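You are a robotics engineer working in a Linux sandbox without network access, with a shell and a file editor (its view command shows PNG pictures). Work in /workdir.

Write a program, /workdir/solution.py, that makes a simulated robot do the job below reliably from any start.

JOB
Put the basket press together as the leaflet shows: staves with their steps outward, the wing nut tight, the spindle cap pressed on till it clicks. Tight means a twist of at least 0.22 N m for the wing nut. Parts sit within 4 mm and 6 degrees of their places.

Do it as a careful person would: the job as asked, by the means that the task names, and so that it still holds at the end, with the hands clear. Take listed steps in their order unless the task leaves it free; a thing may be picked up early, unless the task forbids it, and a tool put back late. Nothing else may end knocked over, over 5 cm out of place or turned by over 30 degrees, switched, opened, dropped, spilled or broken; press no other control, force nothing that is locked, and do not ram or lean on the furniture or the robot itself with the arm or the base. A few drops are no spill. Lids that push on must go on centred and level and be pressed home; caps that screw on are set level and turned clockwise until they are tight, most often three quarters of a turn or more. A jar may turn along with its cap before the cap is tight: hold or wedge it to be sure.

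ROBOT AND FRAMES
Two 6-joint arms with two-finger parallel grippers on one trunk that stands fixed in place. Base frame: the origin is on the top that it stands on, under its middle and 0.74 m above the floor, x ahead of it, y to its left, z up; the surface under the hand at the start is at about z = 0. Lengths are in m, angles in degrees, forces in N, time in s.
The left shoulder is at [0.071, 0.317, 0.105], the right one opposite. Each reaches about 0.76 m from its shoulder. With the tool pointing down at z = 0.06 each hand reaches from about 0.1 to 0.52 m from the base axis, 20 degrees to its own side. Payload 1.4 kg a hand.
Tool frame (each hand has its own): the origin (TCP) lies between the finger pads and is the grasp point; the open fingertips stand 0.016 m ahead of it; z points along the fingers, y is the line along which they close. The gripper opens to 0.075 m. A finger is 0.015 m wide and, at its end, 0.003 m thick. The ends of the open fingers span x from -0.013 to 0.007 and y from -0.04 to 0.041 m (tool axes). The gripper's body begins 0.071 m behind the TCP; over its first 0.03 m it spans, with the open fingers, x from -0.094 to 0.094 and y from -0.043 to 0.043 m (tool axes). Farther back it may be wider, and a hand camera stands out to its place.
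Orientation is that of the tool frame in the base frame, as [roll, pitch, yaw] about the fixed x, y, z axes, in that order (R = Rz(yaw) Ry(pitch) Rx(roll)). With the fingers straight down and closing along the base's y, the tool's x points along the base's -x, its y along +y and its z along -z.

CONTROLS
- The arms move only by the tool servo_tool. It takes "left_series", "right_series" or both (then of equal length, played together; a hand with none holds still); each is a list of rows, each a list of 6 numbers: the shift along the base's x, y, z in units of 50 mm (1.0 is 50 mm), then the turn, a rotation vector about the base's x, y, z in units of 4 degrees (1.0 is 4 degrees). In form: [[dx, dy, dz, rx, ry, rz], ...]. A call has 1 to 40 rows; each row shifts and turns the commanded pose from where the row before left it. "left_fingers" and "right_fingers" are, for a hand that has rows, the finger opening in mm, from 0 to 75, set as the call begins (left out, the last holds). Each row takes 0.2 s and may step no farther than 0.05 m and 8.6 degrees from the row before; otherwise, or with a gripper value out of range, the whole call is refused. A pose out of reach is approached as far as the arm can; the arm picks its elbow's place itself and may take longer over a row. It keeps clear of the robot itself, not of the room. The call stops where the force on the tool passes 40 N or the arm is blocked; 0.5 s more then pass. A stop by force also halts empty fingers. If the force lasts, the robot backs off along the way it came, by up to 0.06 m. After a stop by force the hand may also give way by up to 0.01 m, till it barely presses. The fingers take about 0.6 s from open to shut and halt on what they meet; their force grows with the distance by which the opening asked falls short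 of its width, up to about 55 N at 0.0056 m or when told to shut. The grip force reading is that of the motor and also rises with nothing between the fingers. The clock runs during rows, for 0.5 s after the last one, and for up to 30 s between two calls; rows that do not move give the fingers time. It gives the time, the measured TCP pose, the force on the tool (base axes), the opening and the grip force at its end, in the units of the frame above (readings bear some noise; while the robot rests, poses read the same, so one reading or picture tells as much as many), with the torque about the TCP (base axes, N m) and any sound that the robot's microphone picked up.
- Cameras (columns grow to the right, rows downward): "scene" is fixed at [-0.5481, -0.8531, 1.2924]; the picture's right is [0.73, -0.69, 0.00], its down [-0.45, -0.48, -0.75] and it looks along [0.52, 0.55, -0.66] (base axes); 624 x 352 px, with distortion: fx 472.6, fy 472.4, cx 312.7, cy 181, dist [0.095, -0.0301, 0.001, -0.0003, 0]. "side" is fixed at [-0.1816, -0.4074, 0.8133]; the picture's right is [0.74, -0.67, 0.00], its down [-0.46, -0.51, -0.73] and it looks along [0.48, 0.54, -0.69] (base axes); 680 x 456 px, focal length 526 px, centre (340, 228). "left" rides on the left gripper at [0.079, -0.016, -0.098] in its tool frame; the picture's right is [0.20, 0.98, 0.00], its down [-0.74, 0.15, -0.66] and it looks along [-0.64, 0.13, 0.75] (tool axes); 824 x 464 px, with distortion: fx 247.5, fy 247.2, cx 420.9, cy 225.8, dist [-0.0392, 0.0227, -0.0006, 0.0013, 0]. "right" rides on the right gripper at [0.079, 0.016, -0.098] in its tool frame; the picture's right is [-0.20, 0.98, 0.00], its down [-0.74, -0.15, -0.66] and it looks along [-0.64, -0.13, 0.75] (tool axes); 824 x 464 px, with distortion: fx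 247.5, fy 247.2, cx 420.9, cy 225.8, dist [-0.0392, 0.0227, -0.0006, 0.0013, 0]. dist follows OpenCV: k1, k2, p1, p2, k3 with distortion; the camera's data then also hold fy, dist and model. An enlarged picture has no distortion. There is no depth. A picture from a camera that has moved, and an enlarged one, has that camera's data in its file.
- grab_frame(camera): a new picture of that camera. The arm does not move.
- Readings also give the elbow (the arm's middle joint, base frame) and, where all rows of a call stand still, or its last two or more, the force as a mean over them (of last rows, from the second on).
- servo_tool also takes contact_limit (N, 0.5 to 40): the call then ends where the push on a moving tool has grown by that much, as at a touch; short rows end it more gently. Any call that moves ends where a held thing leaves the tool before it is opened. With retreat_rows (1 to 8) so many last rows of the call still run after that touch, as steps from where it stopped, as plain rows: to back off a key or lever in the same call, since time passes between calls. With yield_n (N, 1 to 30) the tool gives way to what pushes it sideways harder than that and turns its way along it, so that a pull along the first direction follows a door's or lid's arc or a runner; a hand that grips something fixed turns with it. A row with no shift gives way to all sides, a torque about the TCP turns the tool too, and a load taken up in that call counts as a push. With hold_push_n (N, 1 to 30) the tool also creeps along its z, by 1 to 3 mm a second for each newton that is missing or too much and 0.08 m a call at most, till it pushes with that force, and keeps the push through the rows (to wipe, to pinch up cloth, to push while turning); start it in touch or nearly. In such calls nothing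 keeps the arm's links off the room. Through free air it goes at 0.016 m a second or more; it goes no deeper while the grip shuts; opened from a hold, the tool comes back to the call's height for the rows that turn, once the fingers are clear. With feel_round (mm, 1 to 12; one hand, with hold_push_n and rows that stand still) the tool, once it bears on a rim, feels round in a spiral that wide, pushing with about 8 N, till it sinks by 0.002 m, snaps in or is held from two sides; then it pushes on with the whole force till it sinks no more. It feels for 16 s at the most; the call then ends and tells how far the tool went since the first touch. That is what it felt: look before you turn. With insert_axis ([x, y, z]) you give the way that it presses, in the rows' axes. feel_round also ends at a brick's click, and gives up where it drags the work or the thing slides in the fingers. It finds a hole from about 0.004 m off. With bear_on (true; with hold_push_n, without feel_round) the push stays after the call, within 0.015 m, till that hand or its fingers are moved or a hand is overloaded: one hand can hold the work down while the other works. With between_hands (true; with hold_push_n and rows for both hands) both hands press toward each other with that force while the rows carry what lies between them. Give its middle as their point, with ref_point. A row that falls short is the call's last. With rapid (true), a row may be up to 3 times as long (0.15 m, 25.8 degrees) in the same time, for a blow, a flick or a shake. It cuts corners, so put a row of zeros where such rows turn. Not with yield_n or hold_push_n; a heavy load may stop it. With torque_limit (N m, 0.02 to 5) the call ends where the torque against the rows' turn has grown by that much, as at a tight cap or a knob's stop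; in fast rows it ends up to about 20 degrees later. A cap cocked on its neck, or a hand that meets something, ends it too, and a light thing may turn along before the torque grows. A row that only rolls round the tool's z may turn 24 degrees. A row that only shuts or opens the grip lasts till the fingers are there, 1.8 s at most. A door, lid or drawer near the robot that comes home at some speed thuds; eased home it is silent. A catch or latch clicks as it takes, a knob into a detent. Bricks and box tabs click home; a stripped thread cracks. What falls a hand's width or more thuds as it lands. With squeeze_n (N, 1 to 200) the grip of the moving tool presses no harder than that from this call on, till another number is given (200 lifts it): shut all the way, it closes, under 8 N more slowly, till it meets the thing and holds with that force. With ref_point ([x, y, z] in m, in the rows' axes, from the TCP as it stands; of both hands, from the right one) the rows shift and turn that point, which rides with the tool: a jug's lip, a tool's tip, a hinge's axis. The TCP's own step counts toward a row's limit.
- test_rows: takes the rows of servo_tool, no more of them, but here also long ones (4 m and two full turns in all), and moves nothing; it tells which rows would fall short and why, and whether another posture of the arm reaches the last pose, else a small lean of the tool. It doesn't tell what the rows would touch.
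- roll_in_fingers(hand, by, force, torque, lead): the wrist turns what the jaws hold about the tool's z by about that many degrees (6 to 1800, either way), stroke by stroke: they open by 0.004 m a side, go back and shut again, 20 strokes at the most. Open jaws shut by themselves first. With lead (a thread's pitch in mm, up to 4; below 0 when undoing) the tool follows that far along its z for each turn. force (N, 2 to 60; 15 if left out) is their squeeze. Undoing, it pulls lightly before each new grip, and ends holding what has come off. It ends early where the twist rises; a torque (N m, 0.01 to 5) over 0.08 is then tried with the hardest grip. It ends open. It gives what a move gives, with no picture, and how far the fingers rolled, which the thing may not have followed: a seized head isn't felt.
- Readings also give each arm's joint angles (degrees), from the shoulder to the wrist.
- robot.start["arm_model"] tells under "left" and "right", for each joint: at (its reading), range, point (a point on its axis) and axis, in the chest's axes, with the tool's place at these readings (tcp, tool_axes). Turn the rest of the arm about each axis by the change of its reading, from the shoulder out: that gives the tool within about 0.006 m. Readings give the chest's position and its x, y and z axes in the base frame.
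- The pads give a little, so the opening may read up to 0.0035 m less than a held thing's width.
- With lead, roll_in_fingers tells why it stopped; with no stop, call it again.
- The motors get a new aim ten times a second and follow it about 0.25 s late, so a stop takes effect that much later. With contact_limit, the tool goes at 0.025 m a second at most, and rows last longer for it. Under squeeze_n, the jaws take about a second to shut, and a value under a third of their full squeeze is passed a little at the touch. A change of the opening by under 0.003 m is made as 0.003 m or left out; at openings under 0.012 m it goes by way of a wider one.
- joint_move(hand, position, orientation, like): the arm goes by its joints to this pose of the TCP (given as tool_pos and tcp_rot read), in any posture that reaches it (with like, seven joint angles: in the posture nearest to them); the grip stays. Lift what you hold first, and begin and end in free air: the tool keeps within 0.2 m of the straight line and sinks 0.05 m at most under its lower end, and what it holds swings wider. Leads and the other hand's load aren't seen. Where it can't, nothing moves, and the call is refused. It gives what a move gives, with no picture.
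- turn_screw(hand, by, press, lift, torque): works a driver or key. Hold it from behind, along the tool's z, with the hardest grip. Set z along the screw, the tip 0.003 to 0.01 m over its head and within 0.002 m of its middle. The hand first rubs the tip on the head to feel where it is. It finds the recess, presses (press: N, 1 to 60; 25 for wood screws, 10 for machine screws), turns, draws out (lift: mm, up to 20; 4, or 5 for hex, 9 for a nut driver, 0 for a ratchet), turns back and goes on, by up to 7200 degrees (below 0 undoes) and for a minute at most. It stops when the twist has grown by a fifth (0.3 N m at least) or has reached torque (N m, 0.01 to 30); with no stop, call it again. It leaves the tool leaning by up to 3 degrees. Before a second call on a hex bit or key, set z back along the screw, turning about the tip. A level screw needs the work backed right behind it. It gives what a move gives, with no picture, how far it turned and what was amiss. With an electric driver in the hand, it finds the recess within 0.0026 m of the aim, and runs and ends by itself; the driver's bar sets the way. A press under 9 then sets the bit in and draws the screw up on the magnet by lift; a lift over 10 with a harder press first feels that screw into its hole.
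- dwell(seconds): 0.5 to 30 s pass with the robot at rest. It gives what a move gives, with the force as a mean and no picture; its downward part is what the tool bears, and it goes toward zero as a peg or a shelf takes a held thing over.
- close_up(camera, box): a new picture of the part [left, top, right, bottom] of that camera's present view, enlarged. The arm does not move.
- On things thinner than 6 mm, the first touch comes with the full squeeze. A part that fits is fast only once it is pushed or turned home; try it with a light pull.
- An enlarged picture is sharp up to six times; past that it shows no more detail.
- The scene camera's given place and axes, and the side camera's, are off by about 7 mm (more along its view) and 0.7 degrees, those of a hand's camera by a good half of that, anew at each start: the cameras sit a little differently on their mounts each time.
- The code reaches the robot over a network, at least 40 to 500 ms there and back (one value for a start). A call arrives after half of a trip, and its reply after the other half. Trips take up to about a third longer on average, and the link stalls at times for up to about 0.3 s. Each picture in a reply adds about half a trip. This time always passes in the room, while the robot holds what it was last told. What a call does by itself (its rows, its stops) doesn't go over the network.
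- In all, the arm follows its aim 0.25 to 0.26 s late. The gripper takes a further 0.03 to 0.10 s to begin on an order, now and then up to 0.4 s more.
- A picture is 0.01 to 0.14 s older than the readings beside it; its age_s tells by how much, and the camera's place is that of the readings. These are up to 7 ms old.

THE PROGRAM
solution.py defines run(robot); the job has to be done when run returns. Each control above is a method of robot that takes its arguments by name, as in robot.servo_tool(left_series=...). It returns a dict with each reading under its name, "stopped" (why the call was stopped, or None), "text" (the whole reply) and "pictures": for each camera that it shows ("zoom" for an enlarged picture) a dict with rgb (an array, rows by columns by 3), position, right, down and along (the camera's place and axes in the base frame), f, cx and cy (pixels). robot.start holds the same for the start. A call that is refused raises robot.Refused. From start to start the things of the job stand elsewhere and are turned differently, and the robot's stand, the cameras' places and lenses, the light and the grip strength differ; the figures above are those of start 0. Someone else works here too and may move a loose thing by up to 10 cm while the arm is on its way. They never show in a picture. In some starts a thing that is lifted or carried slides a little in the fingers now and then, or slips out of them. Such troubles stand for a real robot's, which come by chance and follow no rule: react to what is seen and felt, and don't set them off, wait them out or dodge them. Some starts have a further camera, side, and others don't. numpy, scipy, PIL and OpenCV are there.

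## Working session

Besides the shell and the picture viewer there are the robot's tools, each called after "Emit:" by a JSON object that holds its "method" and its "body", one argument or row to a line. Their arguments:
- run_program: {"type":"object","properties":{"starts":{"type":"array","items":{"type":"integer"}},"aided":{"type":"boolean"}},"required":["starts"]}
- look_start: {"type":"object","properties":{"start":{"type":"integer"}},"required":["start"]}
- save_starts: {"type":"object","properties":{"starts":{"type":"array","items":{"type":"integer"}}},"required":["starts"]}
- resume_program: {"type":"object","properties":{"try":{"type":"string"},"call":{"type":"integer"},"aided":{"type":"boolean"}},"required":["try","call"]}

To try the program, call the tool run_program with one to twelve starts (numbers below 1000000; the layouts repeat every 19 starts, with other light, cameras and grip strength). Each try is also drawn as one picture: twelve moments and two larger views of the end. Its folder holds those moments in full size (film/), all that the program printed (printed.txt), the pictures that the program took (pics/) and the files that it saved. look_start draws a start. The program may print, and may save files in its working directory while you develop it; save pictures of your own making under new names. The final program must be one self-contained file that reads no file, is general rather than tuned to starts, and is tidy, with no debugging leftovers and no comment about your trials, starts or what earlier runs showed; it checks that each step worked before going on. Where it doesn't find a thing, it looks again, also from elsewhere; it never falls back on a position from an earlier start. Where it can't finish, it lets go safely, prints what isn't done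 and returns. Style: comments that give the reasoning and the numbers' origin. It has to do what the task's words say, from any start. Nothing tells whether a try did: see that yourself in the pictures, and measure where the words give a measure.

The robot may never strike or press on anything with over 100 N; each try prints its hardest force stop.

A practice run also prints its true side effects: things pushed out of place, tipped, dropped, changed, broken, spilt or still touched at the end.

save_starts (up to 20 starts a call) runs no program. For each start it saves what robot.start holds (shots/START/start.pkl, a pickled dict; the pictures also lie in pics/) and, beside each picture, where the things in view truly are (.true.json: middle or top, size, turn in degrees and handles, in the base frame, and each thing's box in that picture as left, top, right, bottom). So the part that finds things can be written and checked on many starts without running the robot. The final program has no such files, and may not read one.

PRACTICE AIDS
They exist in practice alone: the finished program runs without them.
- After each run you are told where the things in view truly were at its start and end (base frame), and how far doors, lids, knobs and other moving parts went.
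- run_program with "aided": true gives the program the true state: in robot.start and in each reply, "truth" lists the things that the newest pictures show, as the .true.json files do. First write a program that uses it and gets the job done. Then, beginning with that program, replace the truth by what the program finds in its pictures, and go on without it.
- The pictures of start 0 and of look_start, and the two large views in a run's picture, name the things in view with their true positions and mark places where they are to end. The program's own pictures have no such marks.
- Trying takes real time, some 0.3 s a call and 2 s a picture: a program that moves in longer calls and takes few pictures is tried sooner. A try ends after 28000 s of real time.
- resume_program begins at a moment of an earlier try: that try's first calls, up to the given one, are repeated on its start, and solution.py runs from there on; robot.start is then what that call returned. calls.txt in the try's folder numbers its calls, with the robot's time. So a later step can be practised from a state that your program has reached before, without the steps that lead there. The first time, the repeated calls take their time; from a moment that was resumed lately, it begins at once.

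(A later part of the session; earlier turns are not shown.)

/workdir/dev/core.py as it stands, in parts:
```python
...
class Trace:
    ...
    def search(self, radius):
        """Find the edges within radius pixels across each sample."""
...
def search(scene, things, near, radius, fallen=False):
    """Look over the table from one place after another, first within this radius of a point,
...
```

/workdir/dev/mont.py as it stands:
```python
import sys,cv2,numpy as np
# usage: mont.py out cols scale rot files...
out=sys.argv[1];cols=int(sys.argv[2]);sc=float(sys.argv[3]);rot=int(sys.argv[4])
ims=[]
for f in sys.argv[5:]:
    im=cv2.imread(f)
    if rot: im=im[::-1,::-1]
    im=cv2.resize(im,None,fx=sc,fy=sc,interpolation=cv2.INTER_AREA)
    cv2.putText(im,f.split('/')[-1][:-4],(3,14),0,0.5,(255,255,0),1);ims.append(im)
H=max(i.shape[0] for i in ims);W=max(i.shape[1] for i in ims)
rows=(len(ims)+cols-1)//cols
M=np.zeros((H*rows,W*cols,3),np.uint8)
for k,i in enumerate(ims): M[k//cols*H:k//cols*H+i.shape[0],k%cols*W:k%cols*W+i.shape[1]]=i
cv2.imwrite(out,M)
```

View /workdir/pics/m.png

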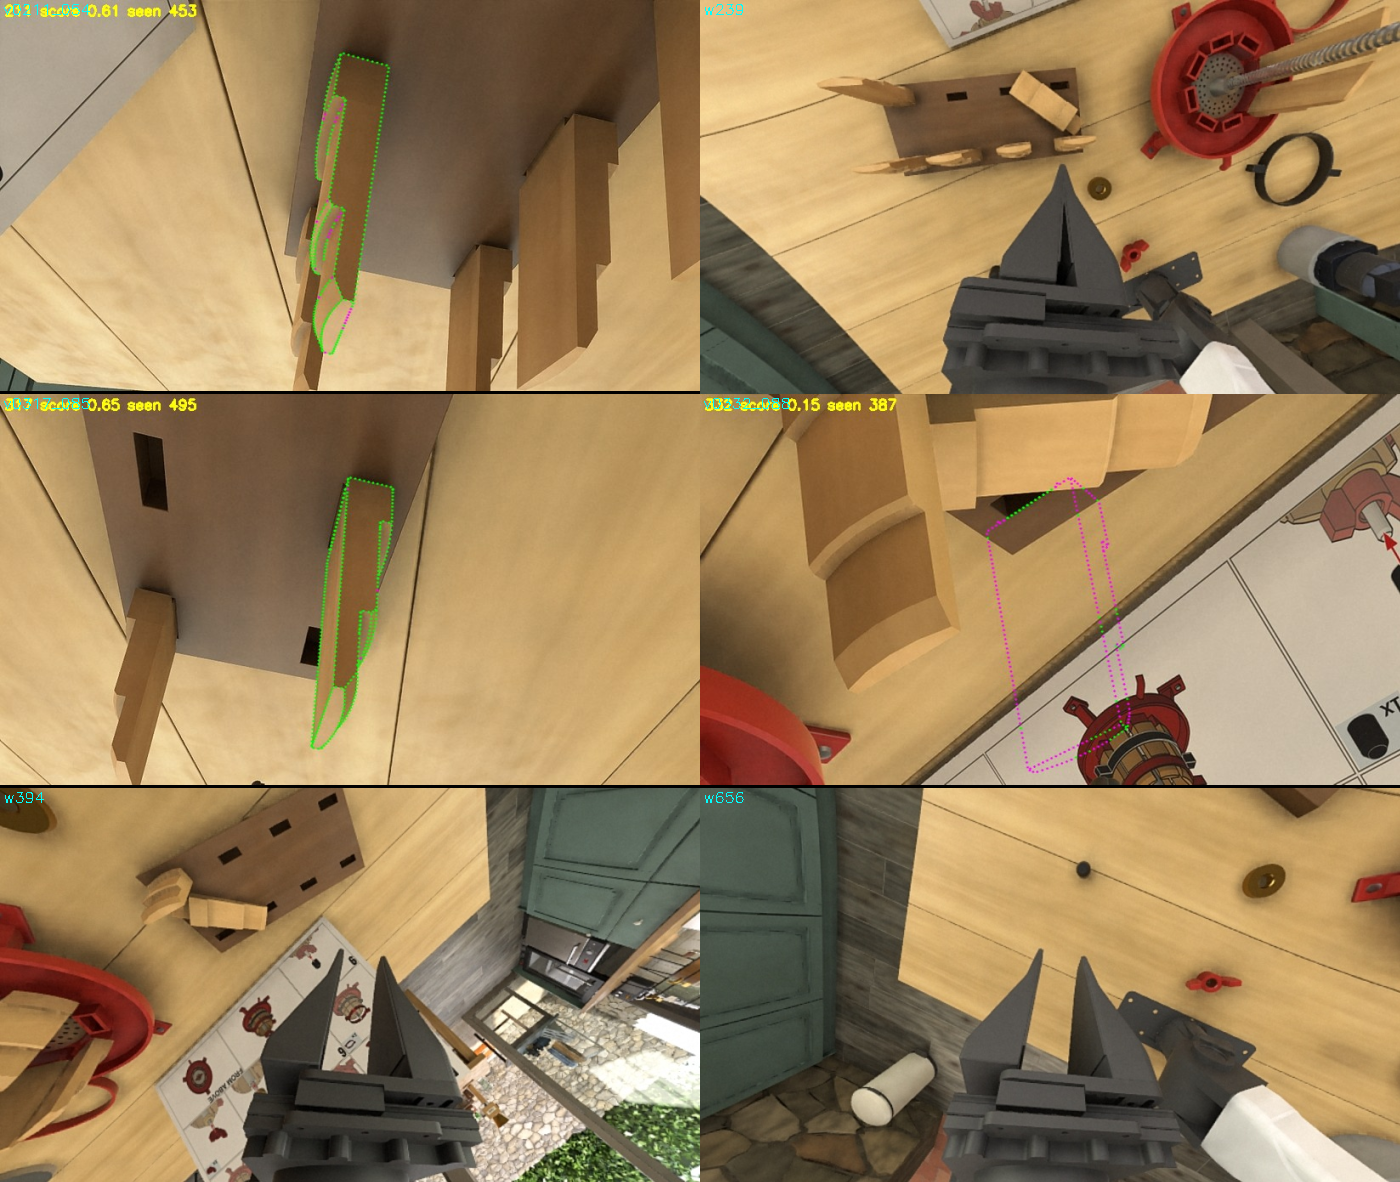

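```bash
cd /workdir/runs; python3 - <<'E'
import re,glob,numpy as np,math
np.set_printoptions(precision=1,suppress=True,linewidth=170)
def vec(l): return np.array([float(x) for x in re.findall(r'\[([^\]]*)\]',l)[0].split()])
for f in sorted(glob.glob('031_start*/printed.txt')+glob.glob('028_start*/printed.txt')):
    L=open(f).read().split('\n');cur=None;out=[]
    for l in L:
        m=re.search(r'plan (stave|beech stave).*lean (-?\d+).*yaws (-?\d+) (-?\d+)',l)
        if 'plan ' in l and l.startswith('['):
            cur=dict(yaw=int(m[4]),lean=int(m[2]),load=np.zeros(6),dab=0,down=None) if m else None
        elif cur is not None:
            if l.startswith('  load'): cur['load']+=vec(l)
            if l.startswith('  dab'): cur['dab']+=1
            if l.startswith('  down'): cur['down']=vec(l)
            if l.startswith('  left') and cur['down'] is not None:
                a=cur['yaw']*math.pi/180;d=cur['down'];r=d[0]*math.cos(a)+d[1]*math.sin(a);t=-d[0]*math.sin(a)+d[1]*math.cos(a)
                print(f.split('/')[0],'yaw%5d'%cur['yaw'],cur['lean'],'load',cur['load'],'rad %.1f tan %.1f'%(r,t),'dabs',cur['dab'],l.strip());cur=None
E
```

```text
028_start1 yaw   45 30 load [0. 0. 0. 0. 0. 0.] rad -0.9 tan 0.1 dabs 0 left 0.3
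028_start1 yaw -135 30 load [0. 0. 0. 0. 0. 0.] rad 0.6 tan 1.3 dabs 0 left 16.0
028_start1 yaw  180 30 load [0. 0. 0. 0. 0. 0.] rad -0.1 tan 0.0 dabs 0 left 0.2
028_start1 yaw  -90 30 load [0. 0. 0. 0. 0. 0.] rad 1.2 tan 1.9 dabs 0 left 15.9
028_start1 yaw  135 30 load [0. 0. 0. 0. 0. 0.] rad 0.4 tan -1.1 dabs 0 left -0.9
028_start1 yaw   90 30 load [0. 0. 0. 0. 0. 0.] rad 0.0 tan 0.4 dabs 0 left 0.3
028_start1 yaw    0 20 load [0. 0. 0. 0. 0. 0.] rad -0.0 tan 0.5 dabs 0 left -0.4
028_start1 yaw  -45 30 load [0. 0. 0. 0. 0. 0.] rad -0.5 tan 1.5 dabs 0 left -0.1
028_start10 yaw   45 30 load [0. 0. 0. 0. 0. 0.] rad -0.1 tan -2.0 dabs 0 left 16.2
028_start10 yaw  135 30 load [0. 0. 0. 0. 0. 0.] rad -0.4 tan -1.1 dabs 0 left 16.1
028_start10 yaw -135 30 load [0. 0. 0. 0. 0. 0.] rad -0.1 tan -0.6 dabs 0 left -0.0
028_start10 yaw   90 30 load [0. 0. 0. 0. 0. 0.] rad 0.7 tan -2.1 dabs 0 left 15.5
028_start10 yaw  180 30 load [0. 0. 0. 0. 0. 0.] rad 0.2 tan 0.3 dabs 0 left 0.0
028_start10 yaw  -45 30 load [0. 0. 0. 0. 0. 0.] rad -0.4 tan 0.6 dabs 0 left 0.3
028_start10 yaw  -90 25 load [0. 0. 0. 0. 0. 0.] rad -0.9 tan 0.3 dabs 0 left -0.1
028_start10 yaw    0 20 load [0. 0. 0. 0. 0. 0.] rad 0.7 tan -1.2 dabs 0 left 16.1
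028_start14 yaw   90 30 load [0. 0. 0. 0. 0. 0.] rad -0.6 tan -1.6 dabs 0 left 15.4
028_start14 yaw   90 30 load [0. 0. 0. 0. 0. 0.] rad 9.0 tan 18.8 dabs 0 left 2.3
028_start14 yaw -135 30 load [0. 0. 0. 0. 0. 0.] rad -0.4 tan 2.3 dabs 0 left 16.4
028_start14 yaw  -90 30 load [0. 0. 0. 0. 0. 0.] rad 0.5 tan 1.7 dabs 0 left 15.9
028_start17 yaw   90 30 load [0. 0. 0. 0. 0. 0.] rad 0.3 tan 0.5 dabs 0 left 0.0
028_start17 yaw  -90 30 load [0. 0. 0. 0. 0. 0.] rad -0.1 tan -0.0 dabs 0 left 0.1
028_start17 yaw    0 30 load [0. 0. 0. 0. 0. 0.] rad -0.2 tan 1.4 dabs 0 left 0.4
028_start17 yaw -135 30 load [0. 0. 0. 0. 0. 0.] rad -0.5 tan 1.1 dabs 0 left 16.0
028_start17 yaw -180 30 load [0. 0. 0. 0. 0. 0.] rad 0.9 tan -0.4 dabs 0 left 0.3
028_start17 yaw  135 30 load [0. 0. 0. 0. 0. 0.] rad 0.4 tan -0.1 dabs 0 left -0.1
028_start17 yaw   45 25 load [0. 0. 0. 0. 0. 0.] rad -0.0 tan 0.2 dabs 0 left -0.1
028_start17 yaw  -45 30 load [0. 0. 0. 0. 0. 0.] rad -0.6 tan -0.2 dabs 0 left -0.1
028_start2 yaw   90 30 load [0. 0. 0. 0. 0. 0.] rad -0.1 tan 0.2 dabs 0 left -0.1
028_start2 yaw -135 30 load [0. 0. 0. 0. 0. 0.] rad 0.3 tan -0.8 dabs 0 left -0.1
028_start2 yaw    0 30 load [0. 0. 0. 0. 0. 0.] rad 1.7 tan 0.4 dabs 0 left 17.0
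028_start2 yaw  135 30 load [0. 0. 0. 0. 0. 0.] rad 1.1 tan -0.3 dabs 0 left 0.2
028_start2 yaw  -90 25 load [0. 0. 0. 0. 0. 0.] rad -0.0 tan -0.5 dabs 0 left -0.3
028_start2 yaw -180 30 load [0. 0. 0. 0. 0. 0.] rad 0.5 tan -0.1 dabs 0 left -0.0
028_start2 yaw   45 25 load [0. 0. 0. 0. 0. 0.] rad -1.2 tan -0.2 dabs 0 left -0.5
028_start2 yaw  -45 25 load [0. 0. 0. 0. 0. 0.] rad -0.5 tan -0.2 dabs 0 left 0.2
028_start3 yaw -135 30 load [0. 0. 0. 0. 0. 0.] rad 1.0 tan -0.8 dabs 0 left 0.3
028_start3 yaw    0 30 load [0. 0. 0. 0. 0. 0.] rad 0.0 tan 1.0 dabs 0 left 0.5
028_start3 yaw  135 30 load [0. 0. 0. 0. 0. 0.] rad 0.7 tan -0.5 dabs 0 left 0.5
028_start3 yaw   90 20 load [0. 0. 0. 0. 0. 0.] rad 0.4 tan 0.2 dabs 0 left -0.5
028_start3 yaw  -45 30 load [0. 0. 0. 0. 0. 0.] rad 1.6 tan 0.9 dabs 0 left 16.5
028_start3 yaw   45 30 load [0. 0. 0. 0. 0. 0.] rad 0.6 tan -1.3 dabs 0 left 15.8
028_start3 yaw  180 25 load [0. 0. 0. 0. 0. 0.] rad -1.1 tan 0.3 dabs 0 left 15.7
028_start3 yaw  -90 10 load [0. 0. 0. 0. 0. 0.] rad 0.4 tan -0.6 dabs 0 left 0.1
028_start4 yaw   90 30 load [0. 0. 0. 0. 0. 0.] rad -0.8 tan 0.2 dabs 0 left -0.0
028_start4 yaw  -90 30 load [0. 0. 0. 0. 0. 0.] rad 0.5 tan -0.8 dabs 0 left 0.2
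028_start4 yaw  135 30 load [0. 0. 0. 0. 0. 0.] rad 0.3 tan 0.1 dabs 0 left 0.6
028_start4 yaw    0 30 load [0. 0. 0. 0. 0. 0.] rad 1.9 tan -1.4 dabs 0 left 16.6
028_start4 yaw -135 30 load [0. 0. 0. 0. 0. 0.] rad 0.8 tan -0.7 dabs 0 left 0.6
028_start4 yaw  180 30 load [0. 0. 0. 0. 0. 0.] rad -0.3 tan 0.9 dabs 0 left 15.6
028_start4 yaw   45 20 load [0. 0. 0. 0. 0. 0.] rad -0.2 tan 0.4 dabs 0 left -0.1
028_start4 yaw  -45 25 load [0. 0. 0. 0. 0. 0.] rad -0.7 tan 0.5 dabs 0 left -0.1
028_start5 yaw  -91 30 load [0. 0. 0. 0. 0. 0.] rad 0.8 tan 0.6 dabs 0 left 15.7
028_start5 yaw   44 30 load [0. 0. 0. 0. 0. 0.] rad 0.3 tan -1.3 dabs 0 left 16.1
028_start5 yaw  134 30 load [0. 0. 0. 0. 0. 0.] rad -0.2 tan -0.6 dabs 0 left 16.3
028_start5 yaw -136 30 load [0. 0. 0. 0. 0. 0.] rad -0.0 tan -0.4 dabs 0 left 0.5
028_start5 yaw   89 30 load [0. 0. 0. 0. 0. 0.] rad -0.5 tan -0.2 dabs 0 left -0.6
028_start5 yaw  179 30 load [0. 0. 0. 0. 0. 0.] rad 0.6 tan 0.4 dabs 0 left 0.2
028_start5 yaw   -1 25 load [0. 0. 0. 0. 0. 0.] rad -0.8 tan -0.1 dabs 0 left -0.1
028_start5 yaw  -46 30 load [0. 0. 0. 0. 0. 0.] rad -0.5 tan 0.4 dabs 0 left -0.1
028_start6 yaw   45 30 load [0. 0. 0. 0. 0. 0.] rad -0.4 tan -0.2 dabs 0 left 0.4
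028_start6 yaw -135 30 load [0. 0. 0. 0. 0. 0.] rad -0.3 tan -1.0 dabs 0 left 0.1
028_start6 yaw   90 30 load [0. 0. 0. 0. 0. 0.] rad 0.7 tan 0.9 dabs 0 left -0.0
028_start6 yaw    0 25 load [0. 0. 0. 0. 0. 0.] rad 0.3 tan 0.5 dabs 0 left 0.0
028_start6 yaw  180 30 load [0. 0. 0. 0. 0. 0.] rad 0.0 tan -0.3 dabs 0 left 0.2
028_start6 yaw  -90 25 load [0. 0. 0. 0. 0. 0.] rad 1.0 tan 1.4 dabs 0 left 16.2
028_start6 yaw  -90 25 load [0. 0. 0. 0. 0. 0.] rad 5.6 tan 10.2 dabs 0 left 18.5
028_start7 yaw  -90 30 load [0. 0. 0. 0. 0. 0.] rad -0.5 tan -0.0 dabs 0 left -0.2
028_start7 yaw   90 30 load [0. 0. 0. 0. 0. 0.] rad -0.5 tan 0.5 dabs 0 left 0.3
028_start7 yaw    0 30 load [0. 0. 0. 0. 0. 0.] rad -0.3 tan 0.6 dabs 0 left 0.7
028_start7 yaw -180 30 load [0. 0. 0. 0. 0. 0.] rad -1.0 tan 0.6 dabs 0 left 16.7
028_start7 yaw   45 25 load [0. 0. 0. 0. 0. 0.] rad 0.0 tan -0.9 dabs 0 left 15.4
028_start7 yaw -135 25 load [0. 0. 0. 0. 0. 0.] rad -0.8 tan 0.0 dabs 0 left -0.0
028_start8 yaw -135 30 load [0. 0. 0. 0. 0. 0.] rad 0.3 tan -0.6 dabs 0 left 0.3
028_start8 yaw    0 30 load [0. 0. 0. 0. 0. 0.] rad 0.5 tan -0.8 dabs 0 left 16.4
028_start8 yaw   90 30 load [0. 0. 0. 0. 0. 0.] rad -0.7 tan -2.2 dabs 0 left 15.7
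028_start8 yaw  180 30 load [0. 0. 0. 0. 0. 0.] rad -1.1 tan 0.6 dabs 0 left 16.1
028_start8 yaw  -90 30 load [0. 0. 0. 0. 0. 0.] rad 0.7 tan 1.4 dabs 0 left 15.6
028_start8 yaw   45 30 load [0. 0. 0. 0. 0. 0.] rad -0.8 tan -0.2 dabs 0 left -0.8
028_start8 yaw  135 30 load [0. 0. 0. 0. 0. 0.] rad 0.7 tan 0.1 dabs 0 left -0.0
028_start8 yaw  -45 30 load [0. 0. 0. 0. 0. 0.] rad 0.8 tan -0.4 dabs 0 left 16.0
028_start9 yaw   45 30 load [0. 0. 0. 0. 0. 0.] rad -0.7 tan -0.5 dabs 0 left 16.2
028_start9 yaw  -90 30 load [0. 0. 0. 0. 0. 0.] rad 0.6 tan 2.0 dabs 0 left 15.8
028_start9 yaw -135 30 load [0. 0. 0. 0. 0. 0.] rad -0.1 tan -0.2 dabs 0 left 0.6
028_start9 yaw  135 30 load [0. 0. 0. 0. 0. 0.] rad 0.2 tan -0.7 dabs 0 left 0.1
028_start9 yaw    0 30 load [0. 0. 0. 0. 0. 0.] rad -0.1 tan 0.2 dabs 0 left 0.0
028_start9 yaw   90 30 load [0. 0. 0. 0. 0. 0.] rad 0.5 tan 0.1 dabs 0 left -0.1
028_start9 yaw  180 25 load [0. 0. 0. 0. 0. 0.] rad 0.8 tan -0.5 dabs 0 left 0.7
028_start9 yaw  -45 30 load [0. 0. 0. 0. 0. 0.] rad 0.6 tan -0.4 dabs 0 left 16.0
031_start0 yaw   45 36 load [-1.6 -1.5 -1.   0.1  0.8  0.1] rad -0.4 tan 0.4 dabs 3 left 0.5
031_start0 yaw   90 36 load [-1.4  0.8 -1.2 -0.2  0.7  0.6] rad 1.0 tan -0.3 dabs 7 left 0.1
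031_start0 yaw    0 30 load [-1.6  0.9 -0.9 -0.6  0.8  0.2] rad 0.2 tan -0.2 dabs 1 left 0.4
031_start0 yaw  135 10 load [-1.2  1.6 -0.1 -0.2  0.5  0.5] rad -0.5 tan 0.2 dabs 0 left 0.4
031_start0 yaw -135 20 load [-2.1 -0.4 -2.3  0.3  1.4  0.4] rad 0.5 tan -0.1 dabs 0 left 0.7
031_start0 yaw  -90 10 load [-1.6 -1.3 -1.7  0.1  0.9  0.1] rad -0.1 tan 0.1 dabs 0 left 0.4
031_start0 yaw -180 30 load [-2.  -0.4 -2.2  0.1  1.2  0.3] rad 1.1 tan -0.4 dabs 2 left -0.1
031_start0 yaw  -45 36 load [-2.1 -0.3 -3.1  0.1  1.3 -0.2] rad 0.2 tan 0.6 dabs 0 left -0.2
031_start11 yaw   45 36 load [-0.6  4.3  2.1  0.9  0.3  0.6] rad -0.5 tan 0.5 dabs 27 left 2.6
031_start11 yaw  -90 36 load [-1.8  0.3 -1.3 -0.9  0.7 -1. ] rad 1.4 tan 1.3 dabs 4 left 0.5
031_start11 yaw -135 25 load [-1.5  0.   0.2  0.3  0.7 -0.3] rad 0.4 tan -0.0 dabs 1 left 1.0
031_start11 yaw   90 36 load [ 0.1  0.7  1.3  0.6  0.  -0. ] rad 0.7 tan 0.4 dabs 2 left 0.3
031_start11 yaw -180 36 load [-1.3 -0.9  0.7 -0.1  0.5 -0.4] rad 0.4 tan -1.3 dabs 7 left 0.9
031_start16 yaw -135 36 load [-1.9  0.3 -0.4  0.5  1.1  0.1] rad 0.8 tan -0.8 dabs 2 left 0.6
031_start16 yaw  -90 30 load [-1.5 -1.7  0.6  0.2  0.7 -0.7] rad 1.4 tan 0.2 dabs 0 left 0.1
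031_start16 yaw    0 36 load [-0.7  0.7  0.7 -0.5  0.4  0.5] rad 0.4 tan 0.2 dabs 6 left 0.2
031_start16 yaw   90 36 load [-0.6  1.7  1.9 -0.4  0.4  0.8] rad 0.5 tan 0.0 dabs 0 left -0.4
031_start16 yaw  -45 36 load [-1.1 -0.1  0.7  0.5  0.5 -0.4] rad -0.2 tan 1.2 dabs 0 left 0.1
031_start16 yaw   45 30 load [-0.7  0.5  1.6 -0.8  0.2  0. ] rad -0.1 tan 1.2 dabs 2 left 0.7
031_start16 yaw -180 36 load [-1.2  0.9  1.1  0.7  0.6  0.1] rad -0.0 tan -0.2 dabs 1 left 0.4
```

```bash
cd /workdir/runs; grep -v "^  spot\|saved\|^  down\|^  dab\|^  press" 031_start0/printed.txt | cut -c1-150 | awk '/plan stave/{n++} n<=2 || /plan wide/{p=1} n==3&&!w{p=0} /plan wide/{w=1;p=1} p' | awk '/wind/{k++; if(k>3&&k<26)next} /inspect wing/{j++; if(j>4&&j<28)next} 1' | head -150
```

```text
  leaflet 0.83 [551.37 126.54] -6
  leaflet 0.82 [546.92 132.04] -6
 view 0 left [333.75 184.63 305.45]
 view 1 right [391.88  13.51 269.95]
 view 2 left [435.07 468.91 310.78]
 view 3 left [344.32 -62.05 272.12]
[105 216s] plan drain plate left lean -38 strain 3.8 drop 10 yaws 48 -150  cpu 63
  inspect drain plate 0.58 315 [-2.78 -1.72 -2.54 -0.06  0.73  0.  ]
  gripped drain plate 22.8 [ 0.58  0.16 -0.34  0.12 -0.06 -0.25]
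  load 0.69 [ 0.27 -0.03  0.27  0.27  0.38 -0.  ]
  error [  2.04   3.98 -30.69   0.08  -0.42   0.  ]
  load 0.73 [-0.   -0.01  0.06 -0.01  0.12 -0.  ]
  error [ 0.18  0.27 -0.34 -0.13  0.25  0.  ]
  left -1.2
  inspect drain plate 0.73 213 [-0.27 -2.34  0.7  -0.16 -0.35 -0.  ]
  released drain plate [-0.27 -2.34  0.7  -0.16 -0.35 -0.  ]
[154 332s] plan stave left lean 36 strain 0.8 drop 0 yaws -9 -180  cpu 68
  inspect stave 0.36 393 [ 0.95  0.64 -0.97  1.57  0.54 -8.15]
  [158] TROUBLE the stave is not where it was
Beginning again, since the stave is not where it was
  on press stave 0.58 412 [480.2  448.4    4.96]
[163 350s] plan stave left lean 36 strain 0.8 drop 0 yaws 171 45  cpu 70
  inspect stave 0.72 362 [-0.9  -2.32 -1.6   0.33  0.25 -0.27]
  gripped stave 7.2 [-0.26  0.1  -0.05  0.    0.32 -0.04]
  load 0.62 [-1.52 -1.52 -0.96  0.01  0.82  0.2 ]
  error [  0.15  -2.81 -26.68   0.72  -0.79  -1.76]
  load 0.64 [-0.08  0.04 -0.02  0.08  0.03 -0.15]
  error [ 0.5   0.11  0.42 -0.18 -0.19  0.29]
  left 0.5
  inspect stave 0.72 447 [-0.41 -0.2  -1.15  0.16 -0.08 -0.12]
  released stave [-0.41 -0.2  -1.15  0.16 -0.08 -0.12]
[408 983s] plan wide hoop right lean 40 strain 1.1 drop 0 yaws 102 90  cpu 113
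  inspect wide hoop 0.63 1095 [   1.     -0.07    1.16    0.17   -0.28 -179.78]
  gripped wide hoop 11.7 [-0.86  0.14  0.19  0.24  0.21  0.  ]
  load 0.74 [ 2.51  0.31 -1.07 -0.25  0.5   0.47]
  error [-1.09 -1.86  0.6  -0.15  0.76 -0.64]
  load 0.75 [ 0.05  0.05 -0.14 -0.01  0.05  0.12]
  error [ 2.12 -0.16  0.2   0.04 -0.37 -0.47]
  load 0.74 [ 0.01  0.04 -0.03 -0.    0.03  0.04]
  error [-0.6  -0.01  0.8   0.24  0.14  0.09]
  left 2.0
  inspect wide hoop 0.54 496 [ 0.01  0.27  0.42 -0.61 -0.08  0.2 ]
  released wide hoop [ 0.01  0.27  0.42 -0.61 -0.08  0.2 ]
[455 1100s] plan narrow hoop right lean 45 strain 1.1 drop 0 yaws 98 90  cpu 120
  inspect narrow hoop 0.61 1178 [   2.39   -1.65    1.02    0.26   -0.34 -179.58]
  gripped narrow hoop 11.7 [ 0.67 -0.21  0.75  0.13 -0.21 -0.14]
  load 0.74 [ 0.71  0.15 -0.43 -0.25  0.4   0.32]
  error [-4.41  1.13 -2.91  0.21  0.92 -0.06]
  load 0.75 [-0.12  0.1  -0.01 -0.   -0.    0.1 ]
  error [ 1.67 -0.18 -4.66 -0.37  0.2  -0.44]
  load 0.75 [ 0.1  -0.02 -0.1  -0.01  0.09 -0.04]
  error [-0.55 -0.53 -0.23  0.15  0.03  0.03]
  left 1.7
  inspect narrow hoop 0.6 392 [ 1.33  1.17  0.77 -0.73 -0.11 -0.33]
  released narrow hoop [ 1.33  1.17  0.77 -0.73 -0.11 -0.33]
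[495 1196s] plan press plate right lean 65 strain 0.6 drop 0 yaws -24 68  cpu 128
  inspect press plate 0.44 214 [3.12 0.39 5.76 0.86 1.92 0.  ]
  gripped press plate 23.7 [ 0.84 -0.51  1.23  0.16 -0.18  0.14]
  load 0.69 [ 1.9  -1.   -0.78 -0.39 -0.84 -0.  ]
  error [ -4.1    2.03 -18.13  -1.09  -2.07  -0.  ]
  load 0.61 [ 0.03 -0.05 -0.   -0.04 -0.06 -0.  ]
  error [ 0.64  0.63 -1.12  0.1   0.04 -0.  ]
  left 26.2
  left 34.8
  left 43.4
  left 51.2
  [632] TROUBLE the press plate does not go down to its seat
Beginning again, since the press plate does not go down to its seat
  load 0.61 [-7.   -0.16  0.14 -0.1   5.17 -0.  ]
  inspect press plate 0.59 148 [ 0.2  -1.56  0.55 -0.83  1.87  0.  ]
  released press plate [ 0.2  -1.56  0.55 -0.83  1.87  0.  ]
[650 1626s] plan press plate right lean 65 strain 0.6 drop 0 yaws 12 68  cpu 134
  inspect press plate 0.73 201 [-1.7   1.82  0.09  0.87 -1.92  0.  ]
  gripped press plate 23.7 [-0.14 -0.26  0.88 -0.14  0.1   0.05]
  load 0.67 [ 1.06  0.11 -0.84  0.41 -2.36  0.  ]
  error [  1.66  -1.46 -19.03  -3.04  -2.54   0.  ]
  load 0.45 [-0.83 -0.18  2.19 -0.58 -2.47  0.  ]
  error [-0.31  0.16 -1.66 -1.98  1.33  0.  ]
  load 0.53 [ 0.1   0.08 -2.16  0.47  2.93  0.  ]
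  error [-0.33 -0.3   2.32  2.43 -1.55 -0.  ]
  load 0.56 [-0.64 -0.13  0.13 -0.08  0.25 -0.  ]
  error [ 0.06  0.63 -4.29 -0.09  0.4   0.  ]
  load 0.52 [ 0.83 -0.27 -0.07 -0.38 -1.73 -0.  ]
  error [-0.81 -0.4  -0.83 -1.49  1.11  0.  ]
  left 0.5
  inspect press plate 0.72 112 [ 0.87 -1.24  0.75 -0.08  0.    0.  ]
  released press plate [ 0.87 -1.24  0.75 -0.08  0.    0.  ]
[715 1781s] plan thrust collar left lean 35 strain 1.1 drop 0 yaws -60 -52  cpu 141
  inspect thrust collar 0.66 222 [ 1.17 -1.63  1.22 -0.1  -0.26  0.  ]
  gripped thrust collar 32.4 [-0.14 -0.11 -0.55  0.14 -0.01 -0.03]
  load 0.71 [-0.93  0.03  0.35  0.11 -0.22  0.  ]
  error [  3.19  -3.62 -20.29   0.01  -0.66   0.  ]
  load 0.72 [-0.69  0.02  0.23  0.12  0.13  0.  ]
  error [ 1.36 -0.61  1.28 -0.44  0.01 -0.  ]
  left -1.2
  inspect thrust collar 0.71 162 [ 0.14 -0.54 -1.18  0.13 -0.02  0.  ]
  released thrust collar [ 0.14 -0.54 -1.18  0.13 -0.02  0.  ]
[744 1846s] plan wing nut left lean 45 strain 0.9 drop 0 yaws 85 -22  cpu 144
  inspect wing nut 0.6 321 [-0.21 -1.25  2.18 -0.5  -0.26  0.65]
  gripped wing nut 23.4 [ 0.4  -0.8  -0.3  -0.03  0.17  0.04]
  load 0.59 [-1.45 -0.49  0.42  0.47 -0.22 -0.93]
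  error [  5.96  -7.97 -17.05  -0.67  -0.7   -0.22]
  load 0.59 [-0.49 -0.12  0.13 -0.14 -0.22  0.1 ]
  error [ 1.05  0.56 -0.63  0.23  0.08 -0.14]
  left -0.8
  inspect wing nut 0.56 237 [-1.4   0.66 -1.69  0.5   1.17  1.27]
  released wing nut [-1.4   0.66 -1.69  0.5   1.17  1.27]
  inspect wing nut 0.64 202 [ 0.64 -0.52 -0.09 -0.11 -0.38  0.03]
  wind 54 [ 0.03  0.03 -0.01  0.02  0.01  0.04] 23.4
  inspect wing nut 0.6 279 [-4.37 -2.55  0.28 -0.33 -0.34  2.31]
  wind 92 [0.07 0.08 0.09 0.05 0.04 0.07 0.12 0.01 0.06 0.04] 57.3
  wind 92 [ 0.04  0.07 -0.01  0.06  0.01  0.    0.03 -0.02  0.07  0.03] 23.4
  inspect wing nut 0.63 152 [ 0.81  1.52 -0.21  0.87  0.19  7.69]
  inspect wing nut 0.57 182 [ 0.4   0.78 -0.25  0.24  0.27 -0.04]
  gripped wing nut 23.7 [ 0.02 -0.75  0.88 -0.05  0.08 -0.09]
  wind 21 [0.19 0.23 0.17 0.12 0.24 0.17 0.14 0.17 0.21 0.32 0.33 0.45 0.55 0.6 ] 24.0
  inspect wing nut 0.57 201 [-4.84  3.64  1.2   0.15  0.35 -6.44]
  released wing nut [-4.84  3.64  1.2   0.15  0.35 -6.44]
  nut True [ -4.51   4.16 156.37   0.03   0.38 -43.44]
[1190 2712s] plan spindle cap left lean 30 strain 0.9 drop 0 yaws -24 -22  cpu 194
  inspect spindle cap 0.66 152 [-2.29  2.72 -0.63  0.46 -0.42  0.  ]
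  gripped spindle cap 16.5 [ 0.73 -0.37  0.17 -0.04 -0.01 -0.01]
  load 0.73 [ 0.76  0.08 -0.81  0.46 -0.52 -0.  ]
  error [ -1.11  -0.98 -22.15  -0.06   1.12   0.  ]
  load 0.74 [-0.31  0.    0.15  0.36  0.03  0.  ]
  error [ 0.86  0.18 -0.27 -0.38  0.16 -0.  ]
  load 0.73 [ 0.01 -0.    0.02 -0.13 -0.45  0.  ]
  error [-0.19  0.78 -0.16  0.42  0.51  0.  ]
  load 0.72 [-0.04  0.01  0.    0.06  0.43  0.  ]
  error [-0.38  0.13 -0.2  -0.19 -0.47  0.  ]
  left 0.9
  push 3 [0.  0.4 3.4] False
  push 6 [ 0.2 -0.1  5.6] False
  push 9 [ 0.2 -0.1  8.9] False
  push 12 [ 1.3 -0.6 11.9] False
  push 15 [-1.2 -0.3 13.4] False
  push 18 [-1.5  0.1 16.1] False
  [1225] text: heard: snap
  push 21 [ 0.5 -0.2 19.1] True
  inspect spindle cap 0.64 153 [-0.89 -0.35 -1.27  0.28 -0.31  0.  ]
  released spindle cap [-0.89 -0.35 -1.27  0.28 -0.31  0.  ]
The press is put together.
                                                                                                                                                      
```

```bash
cd /workdir/runs; sed -n '/^\[495/,/TROUBLE/p' 031_start0/printed.txt | grep "down\|dab\|left" | cut -c1-120 | awk '/dab/{k++; if(k%16>3)next} 1' | head -60; cd 031_start0; ls v0158* v05* v06[0-4]* | tr '\n' ' '
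```

```text
  down 8.0 [ 0.09  1.43  2.59  0.43 -0.13  0.35] [-0.1 -0.6 -2.5]
  down 16.0 [ 0.23  0.1   2.23 -0.12 -0.06  0.11] [ 0.1  0.3 -2.4]
  down 24.0 [-0.29  0.18  0.53  0.06  0.04  0.06] [1.1 1.6 0. ]
  down 32.0 [-0.34 -0.22  3.34  0.14 -0.22  0.21] [-0.9 -0.1 -2.4]
  down 40.0 [ 0.57  0.38  3.91  0.53 -0.35  0.19] [ 1.3 -0.3 -0.5]
  down 48.0 [-0.24 -0.1   3.42  0.37 -0.22  0.08] [ 1.6  1.1 -1.4]
  down 56.0 [ 0.32  0.28  3.72  0.57 -0.28  0.27] [ 0.4  0.7 -1.1]
  down 64.0 [ 0.18 -0.53  3.54  0.5  -0.4   0.31] [-0.4  0.2 -1.7]
  down 72.0 [ 0.37 -0.37  4.82  0.57 -0.47  0.21] [ 0.   0.4 -1.9]
  down 80.0 [-0.38  0.36  3.98  0.85 -0.41  0.16] [-0.3  0.3 -2.4]
  down 88.0 [-0.54  0.9   6.56  1.01 -0.51  0.26] [-0.2 -1.  -2.7]
  down 96.0 [ 0.39  1.    7.93  1.28 -0.84  0.09] [-1.2 -0.6 -2.4]
  down 104.0 [ 0.79  1.24 12.    1.5  -1.05  0.01] [ 0.9  0.9 -1.4]
  dab [0. 0.] [ 0.44 -0.08  6.36  0.91 -0.87 -0.05] [ 2.2  3.1 -0.9]
  dab [1.3 0. ] [ 0.95 -0.42  6.09  0.94 -0.82  0.04] [ 1.9  3.7 -1.4]
  dab [0.65 1.13] [ 0.32 -0.02  6.18  0.95 -0.61  0.09] [ 1.7  2.5 -1.9]
  down 109.1 [ 2.05  1.82 10.99  1.69 -1.11  0.2 ] [ 1.7  2.6 -2.5]
  dab [-1.3   2.25] [ 0.98  0.68  4.93  0.77 -0.89 -0.13] [ 3.3  3.8 -0.8]
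  dab [-2.44  0.89] [ 0.35  1.51  2.79  1.03 -1.02 -0.04] [ 3.5  4.4 -2.5]
  down 116.6 [ 3.92  2.09 11.99  2.   -1.36  0.11] [ 2.9  3.2 -2.5]
  dab [0. 0.] [ 3.73  0.81  7.11  1.45 -1.3  -0.34] [3.1 4.1 0.3]
  dab [1.3 0. ] [ 4.79  0.25  6.13  1.3  -1.16 -0.45] [ 4.4  5.2 -1.7]
  down 121.6 [ 5.22  0.17 12.58  1.61 -1.59 -0.6 ] [ 2.2  1.4 -1. ]
  dab [-0.65  1.13] [ 4.02 -1.11  6.24  1.13 -1.04 -0.77] [ 3.5  3.6 -0.3]
  dab [-1.3  0. ] [ 4.07 -0.96  5.73  1.28 -1.18 -0.75] [ 4.9  6.1 -0.1]
  dab [-0.65 -1.13] [ 4.66 -1.14  5.17  1.39 -1.2  -0.46] [ 4.   4.6 -1.6]
  dab [ 0.65 -1.13] [ 4.73 -1.18  5.97  1.35 -1.26 -0.44] [ 3.2  5.5 -0.1]
  left 26.2
  down 8.0 [ 2.44  1.45  4.51  1.31 -0.73  0.1 ] [ 3.8  3.9 -3.6]
  dab [-0.65  1.13] [ 1.12  1.57  4.19  1.18 -0.74  0.11] [ 3.2  5.7 -1. ]
  dab [-1.3  0. ] [ 0.76  1.89  4.36  1.27 -0.8  -0.09] [ 5.5  6.6 -1.8]
  dab [-0.65 -1.13] [ 2.18  1.03  4.48  1.35 -0.86 -0.29] [ 4.4  7.1 -0.6]
  dab [ 0.65 -1.13] [ 2.24  1.26  5.42  1.33 -0.89  0.13] [3.6 6.1 0.6]
  left 34.8
  down 8.0 [ 1.04  2.01  5.26  1.05 -0.58  0.3 ] [ 2.4  4.2 -1.5]
  dab [-0.65  1.13] [-0.81  2.75  2.78  1.19 -0.54  0.38] [4.4 5.7 0.6]
  dab [-1.3  0. ] [-0.16  2.44  2.68  1.31 -0.54  0.16] [2.5 4.8 0.6]
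  dab [-0.65 -1.13] [ 0.73  1.75  3.31  1.3  -0.56  0.16] [ 3.6  7.3 -1.7]
  dab [ 0.65 -1.13] [ 0.99  1.24  4.56  1.2  -0.53  0.48] [ 3.3  5.7 -0.3]
  left 43.4
  down 8.0 [ 0.71  2.19  4.33  1.24 -0.47  0.26] [ 4.   5.7 -2.8]
  dab [-0.65  1.13] [-0.48  1.96  1.57  0.97 -0.32  0.36] [ 4.8  6.2 -0.2]
  dab [-1.3  0. ] [-0.    1.76  1.76  1.05 -0.39  0.06] [ 4.5  7.2 -1.3]
  dab [-0.65 -1.13] [ 0.23  2.04  2.    1.33 -0.51  0.05] [ 4.8  7.6 -0.4]
  dab [ 0.65 -1.13] [ 0.27  2.04  2.84  1.34 -0.49  0.45] [ 4.7  8.3 -1.1]
  left 51.2
  [632] TROUBLE the press plate does not go down to its seat
v0158_043.jpg v0510_134.jpg v0510_135.jpg v0511_136.jpg v0516_137.jpg v0516_138.jpg v0517_139.jpg v0637_140.jpg v0647_141.jpg 
```

```bash
cd /workdir/runs/031_start0; ls v06[5-9]* | tr '\n' ' '; python3 ../../dev/mont.py /workdir/pics/m.png 3 .56 0 v0158_043.jpg v0499*.jpg v0510_134.jpg v0516_137.jpg v0517_139.jpg v0637_140.jpg $(ls v06[6-9]* | sed -n '1p;3p;6p')
```

```text
v0654_142.jpg v0663_143.jpg v0663_144.jpg v0664_145.jpg v0667_146.jpg v0667_147.jpg v0668_148.jpg v0671_149.jpg v0671_150.jpg v0672_151.jpg v0676_152.jpg v0676_153.jpg v0677_154.jpg v0682_155.jpg v0682_156.jpg v0683_157.jpg 
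```

View /workdir/pics/m.png

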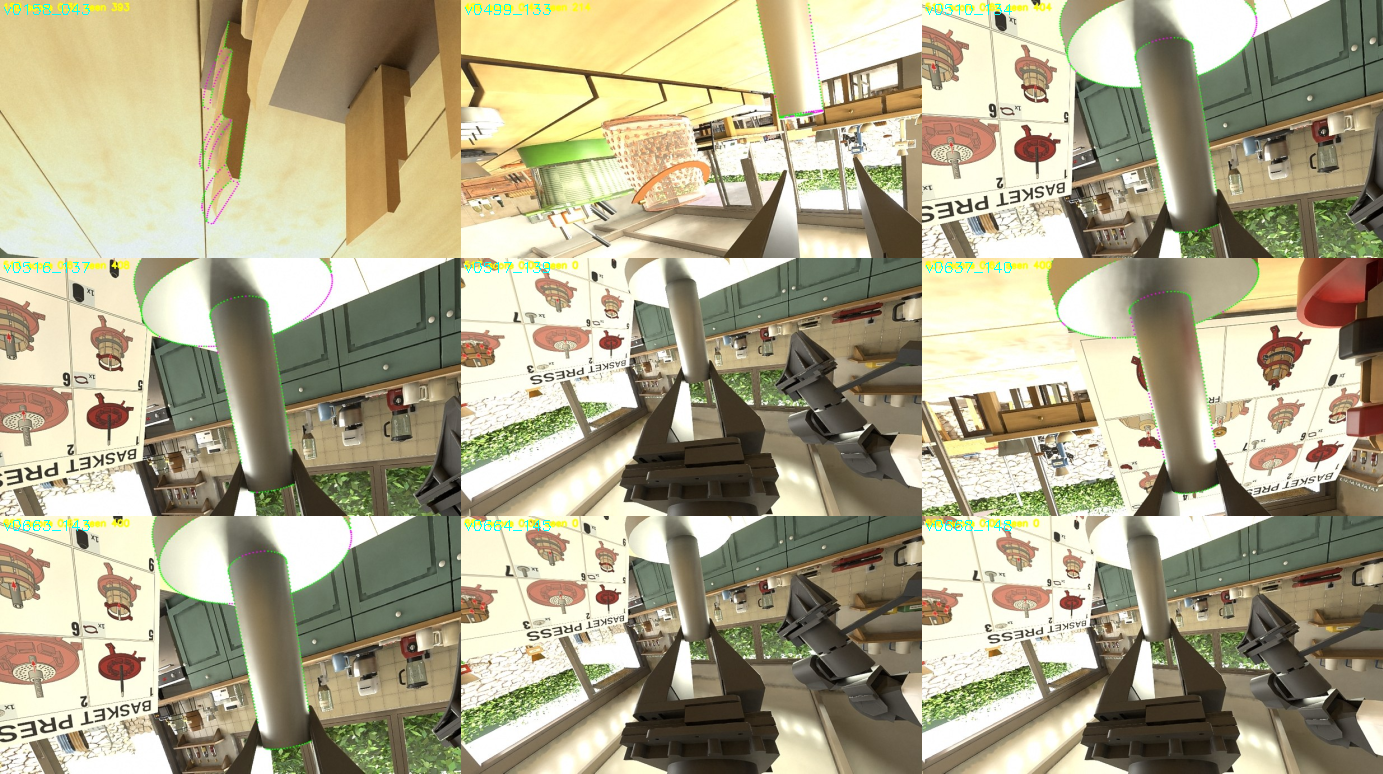

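```bash
cd /workdir/runs; for f in 028*/printed.txt; do sed -n '/plan press plate/,/plan thrust/p' $f | grep "plan press\|left \|^  press" | tr '\n' ' ' | sed 's/\[[^]]*\]//g; s/  */ /g' | cut -c1-200; echo; done | grep plate; cd ../dev; cat lay.py fake.py p3.py
```

```text
 plan press plate right lean 55 strain 0.6 drop 0 yaws -37 54 left 1.0 
 plan press plate left lean 55 strain 0.6 drop 0 yaws -61 6 left -0.4 plan thrust collar left lean -35 strain 1.4 drop 0 yaws 31 -150 
 plan press plate right lean 55 strain 0.6 drop 0 yaws 42 54 left 6.1 left 6.8 left 8.3 left 6.3 left 7.5 left 6.0 left 7.9 
 plan press plate right lean 55 strain 0.6 drop 0 yaws 53 54 left -0.6 
 plan press plate right lean 55 strain 0.6 drop 0 yaws -28 54 left 1.2 plan thrust collar left lean 35 strain 1.1 drop 0 yaws 74 -42 
 plan press plate right lean 55 strain 0.6 drop 0 yaws 40 54 left 32.7 left 16.7 left 3.4 left 0.7 plan thrust collar left lean 45 strain 1.1 drop 0 yaws -43 -78 
 plan press plate right lean 55 strain 0.6 drop 0 yaws -35 53 left 0.3 
 plan press plate right lean 55 strain 0.6 drop 0 yaws 51 54 left 27.9 left 28.4 left 30.7 left 27.9 left 28.2 left 28.3 left 28.1 plan thrust collar left lean 45 strain 0.8 drop 0 yaws -39 -30 
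 plan press plate left lean 55 strain 0.6 drop 0 yaws -68 6 left 0.3 plan thrust collar left lean -25 strain 2.0 drop 0 yaws -2 -150 
 plan press plate right lean 55 strain 0.6 drop 0 yaws 43 54 left 1.0 
 plan press plate right lean 55 strain 0.6 drop 0 yaws -14 54 left 0.1 
from off import *
import json
def layout(s):
    st=pickle.load(open(f'/workdir/shots/{s}/start.pkl','rb'));r=Fake();r.start=st;sc=Scene(r)
    th={}
    for f in glob.glob(f'/workdir/shots/{s}/pics/*.true.json'):
        for t in json.load(open(f))['things']: th[(t['name'],tuple(t['centre']))]=t
    sc.press=Thing('press',press_shape(),shift(.35,.15));sc.things.append(sc.press)
    parts=kit();S=[t for t in th.values() if t['name']=='beech stave']
    c=np.mean([t['centre'] for t in S],0)
    for p in parts:
        if p.name=='stave':
            t=S.pop();a=t['yaw']+90;p.T=shift(*t['centre'][:2],.006)@rot_z(a)@shift(-4.25*MM)
            assert p.T[:2,0]@(p.T[:2,3]-c[:2])>0
        else:
            t=[t for t in th.values() if t['name']==p.name][0];p.T=shift(*t['centre'][:2])@rot_z(t['yaw'])
    sc.rack=Thing('rack',rack_shape(),shift(*c[:2])@rot_z(a+90));sc.things+=parts+[sc.rack]
    for arm in sc.arms: arm.reading=arm.command=np.array([35*np.sign(arm.linkage.foot[1]),-25,80,88,0,0])*DEG
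    return sc,parts
def lean(G): return -math.degrees(math.asin(np.clip(G[2,0],-1,1)))
from lay import *
import core
class FakeRobot:
    class Refused(Exception): pass
    def __init__(s,sc):
        s.sc=sc;s.T={a.hand:a.linkage.frames(a.reading[None])[-1][0] for a in sc.arms};s.w={'left':.075,'right':.075};s.rows=0;s.width=0;s.worst=1
    def test_rows(s,**k): return {'text':'ok'}
    def servo_tool(s,**k):
        r={'stopped':None,'text':''}
        for h in s.T:
            for row in k.get(h+'_series',[]):
                assert np.linalg.norm(row[:3])<=1.0001 and np.linalg.norm(row[3:])*4<=8.6,row
                s.T[h]=moved(s.T[h],np.array(row)*([.05]*3+[4*DEG]*3));s.rows+=1
            if h+'_fingers' in k: s.w[h]=max(k[h+'_fingers']*MM,s.width-MM)
            r[h+'_tool_pos']=s.T[h][:3,3];r[h+'_tcp_rot']=Rotation.from_matrix(s.T[h][:3,:3]).as_euler('xyz',degrees=True)
            r[h+'_gripper_width']=s.w[h];r[h+'_force']=r[h+'_ft_torque']=[0,0,0]
        return r
def setup(s,seed=0):
    sc,parts=layout(s);rg=np.random.default_rng(seed*100+s)
    if seed:
        for a in sc.arms: a.errors[3:6]=rg.uniform(-5,5,3)*DEG;a.errors[6:10]=rg.uniform(0,3,4)*DEG
    sc.parts=parts;sc.robot=FakeRobot(sc)
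    for a in sc.arms: a.robot=sc.robot
    wall=Shape();wall.prism(*([(0,y,0),(96,y,265),(190,y,0)] for y in(-350,200)));sc.things.append(Thing('leaflet',wall,shift(.55,.15)))
    core.inspect=lambda *a,**k:True
    core.look_at_load=lambda *a,**k:np.eye(4)
    core.print=lambda *a,**k:None
    core.show=show
    return sc
from fake import *
seed=int(sys.argv[1])
for s in map(int,sys.argv[2:]):
    sc=setup(s,seed);P=sc.press.T;parts=sc.parts;loose=parts[1:9];seats=[P@rot_z(45*k)@shift(.0475,0,.036) for k in range(8)]
    Z={0:36,9:68,10:104,11:58,12:146,13:166,14:174};out=f'{s}: ';t0=time.time()
    for n in range(15):
        try:
            st='plan'
            plan=plan_stave(sc,loose,seats) if 1<=n<=8 else plan_carry(sc,parts[n],P@shift(z=Z[n]*MM)@rot_z(90),parts[0].turns() if n==13 else None)
            if plan is None: out+=f'[{n} noplan] ';continue
            sc.robot.width=plan.part.width;st='pick';pick(sc,plan);st='place';place(sc,plan)
            out+=f'{plan.arm.hand[0]}{lean(plan.grip):.0f} '
        except Trouble as e:
            a=plan.arm;out+=f'[{n} {st} {str(e)[-12:]} c{sc.clearance(a,a.q)[0]/MM:.0f}] ';a.held=None;plan.part.T=plan.seat;a.reading=a.command=parked(a);sc.robot.T[a.hand]=a.linkage.frames(a.reading[None])[-1][0]
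        if n==13: parts[13].T=shift(z=-.01)@parts[13].T
        if 1<=n<=8: loose.remove(plan.part);seats=[S for S in seats if S is not plan.seat]
    print(out,f'{time.time()-t0:.0f}s rows',sc.robot.rows,flush=True)
```

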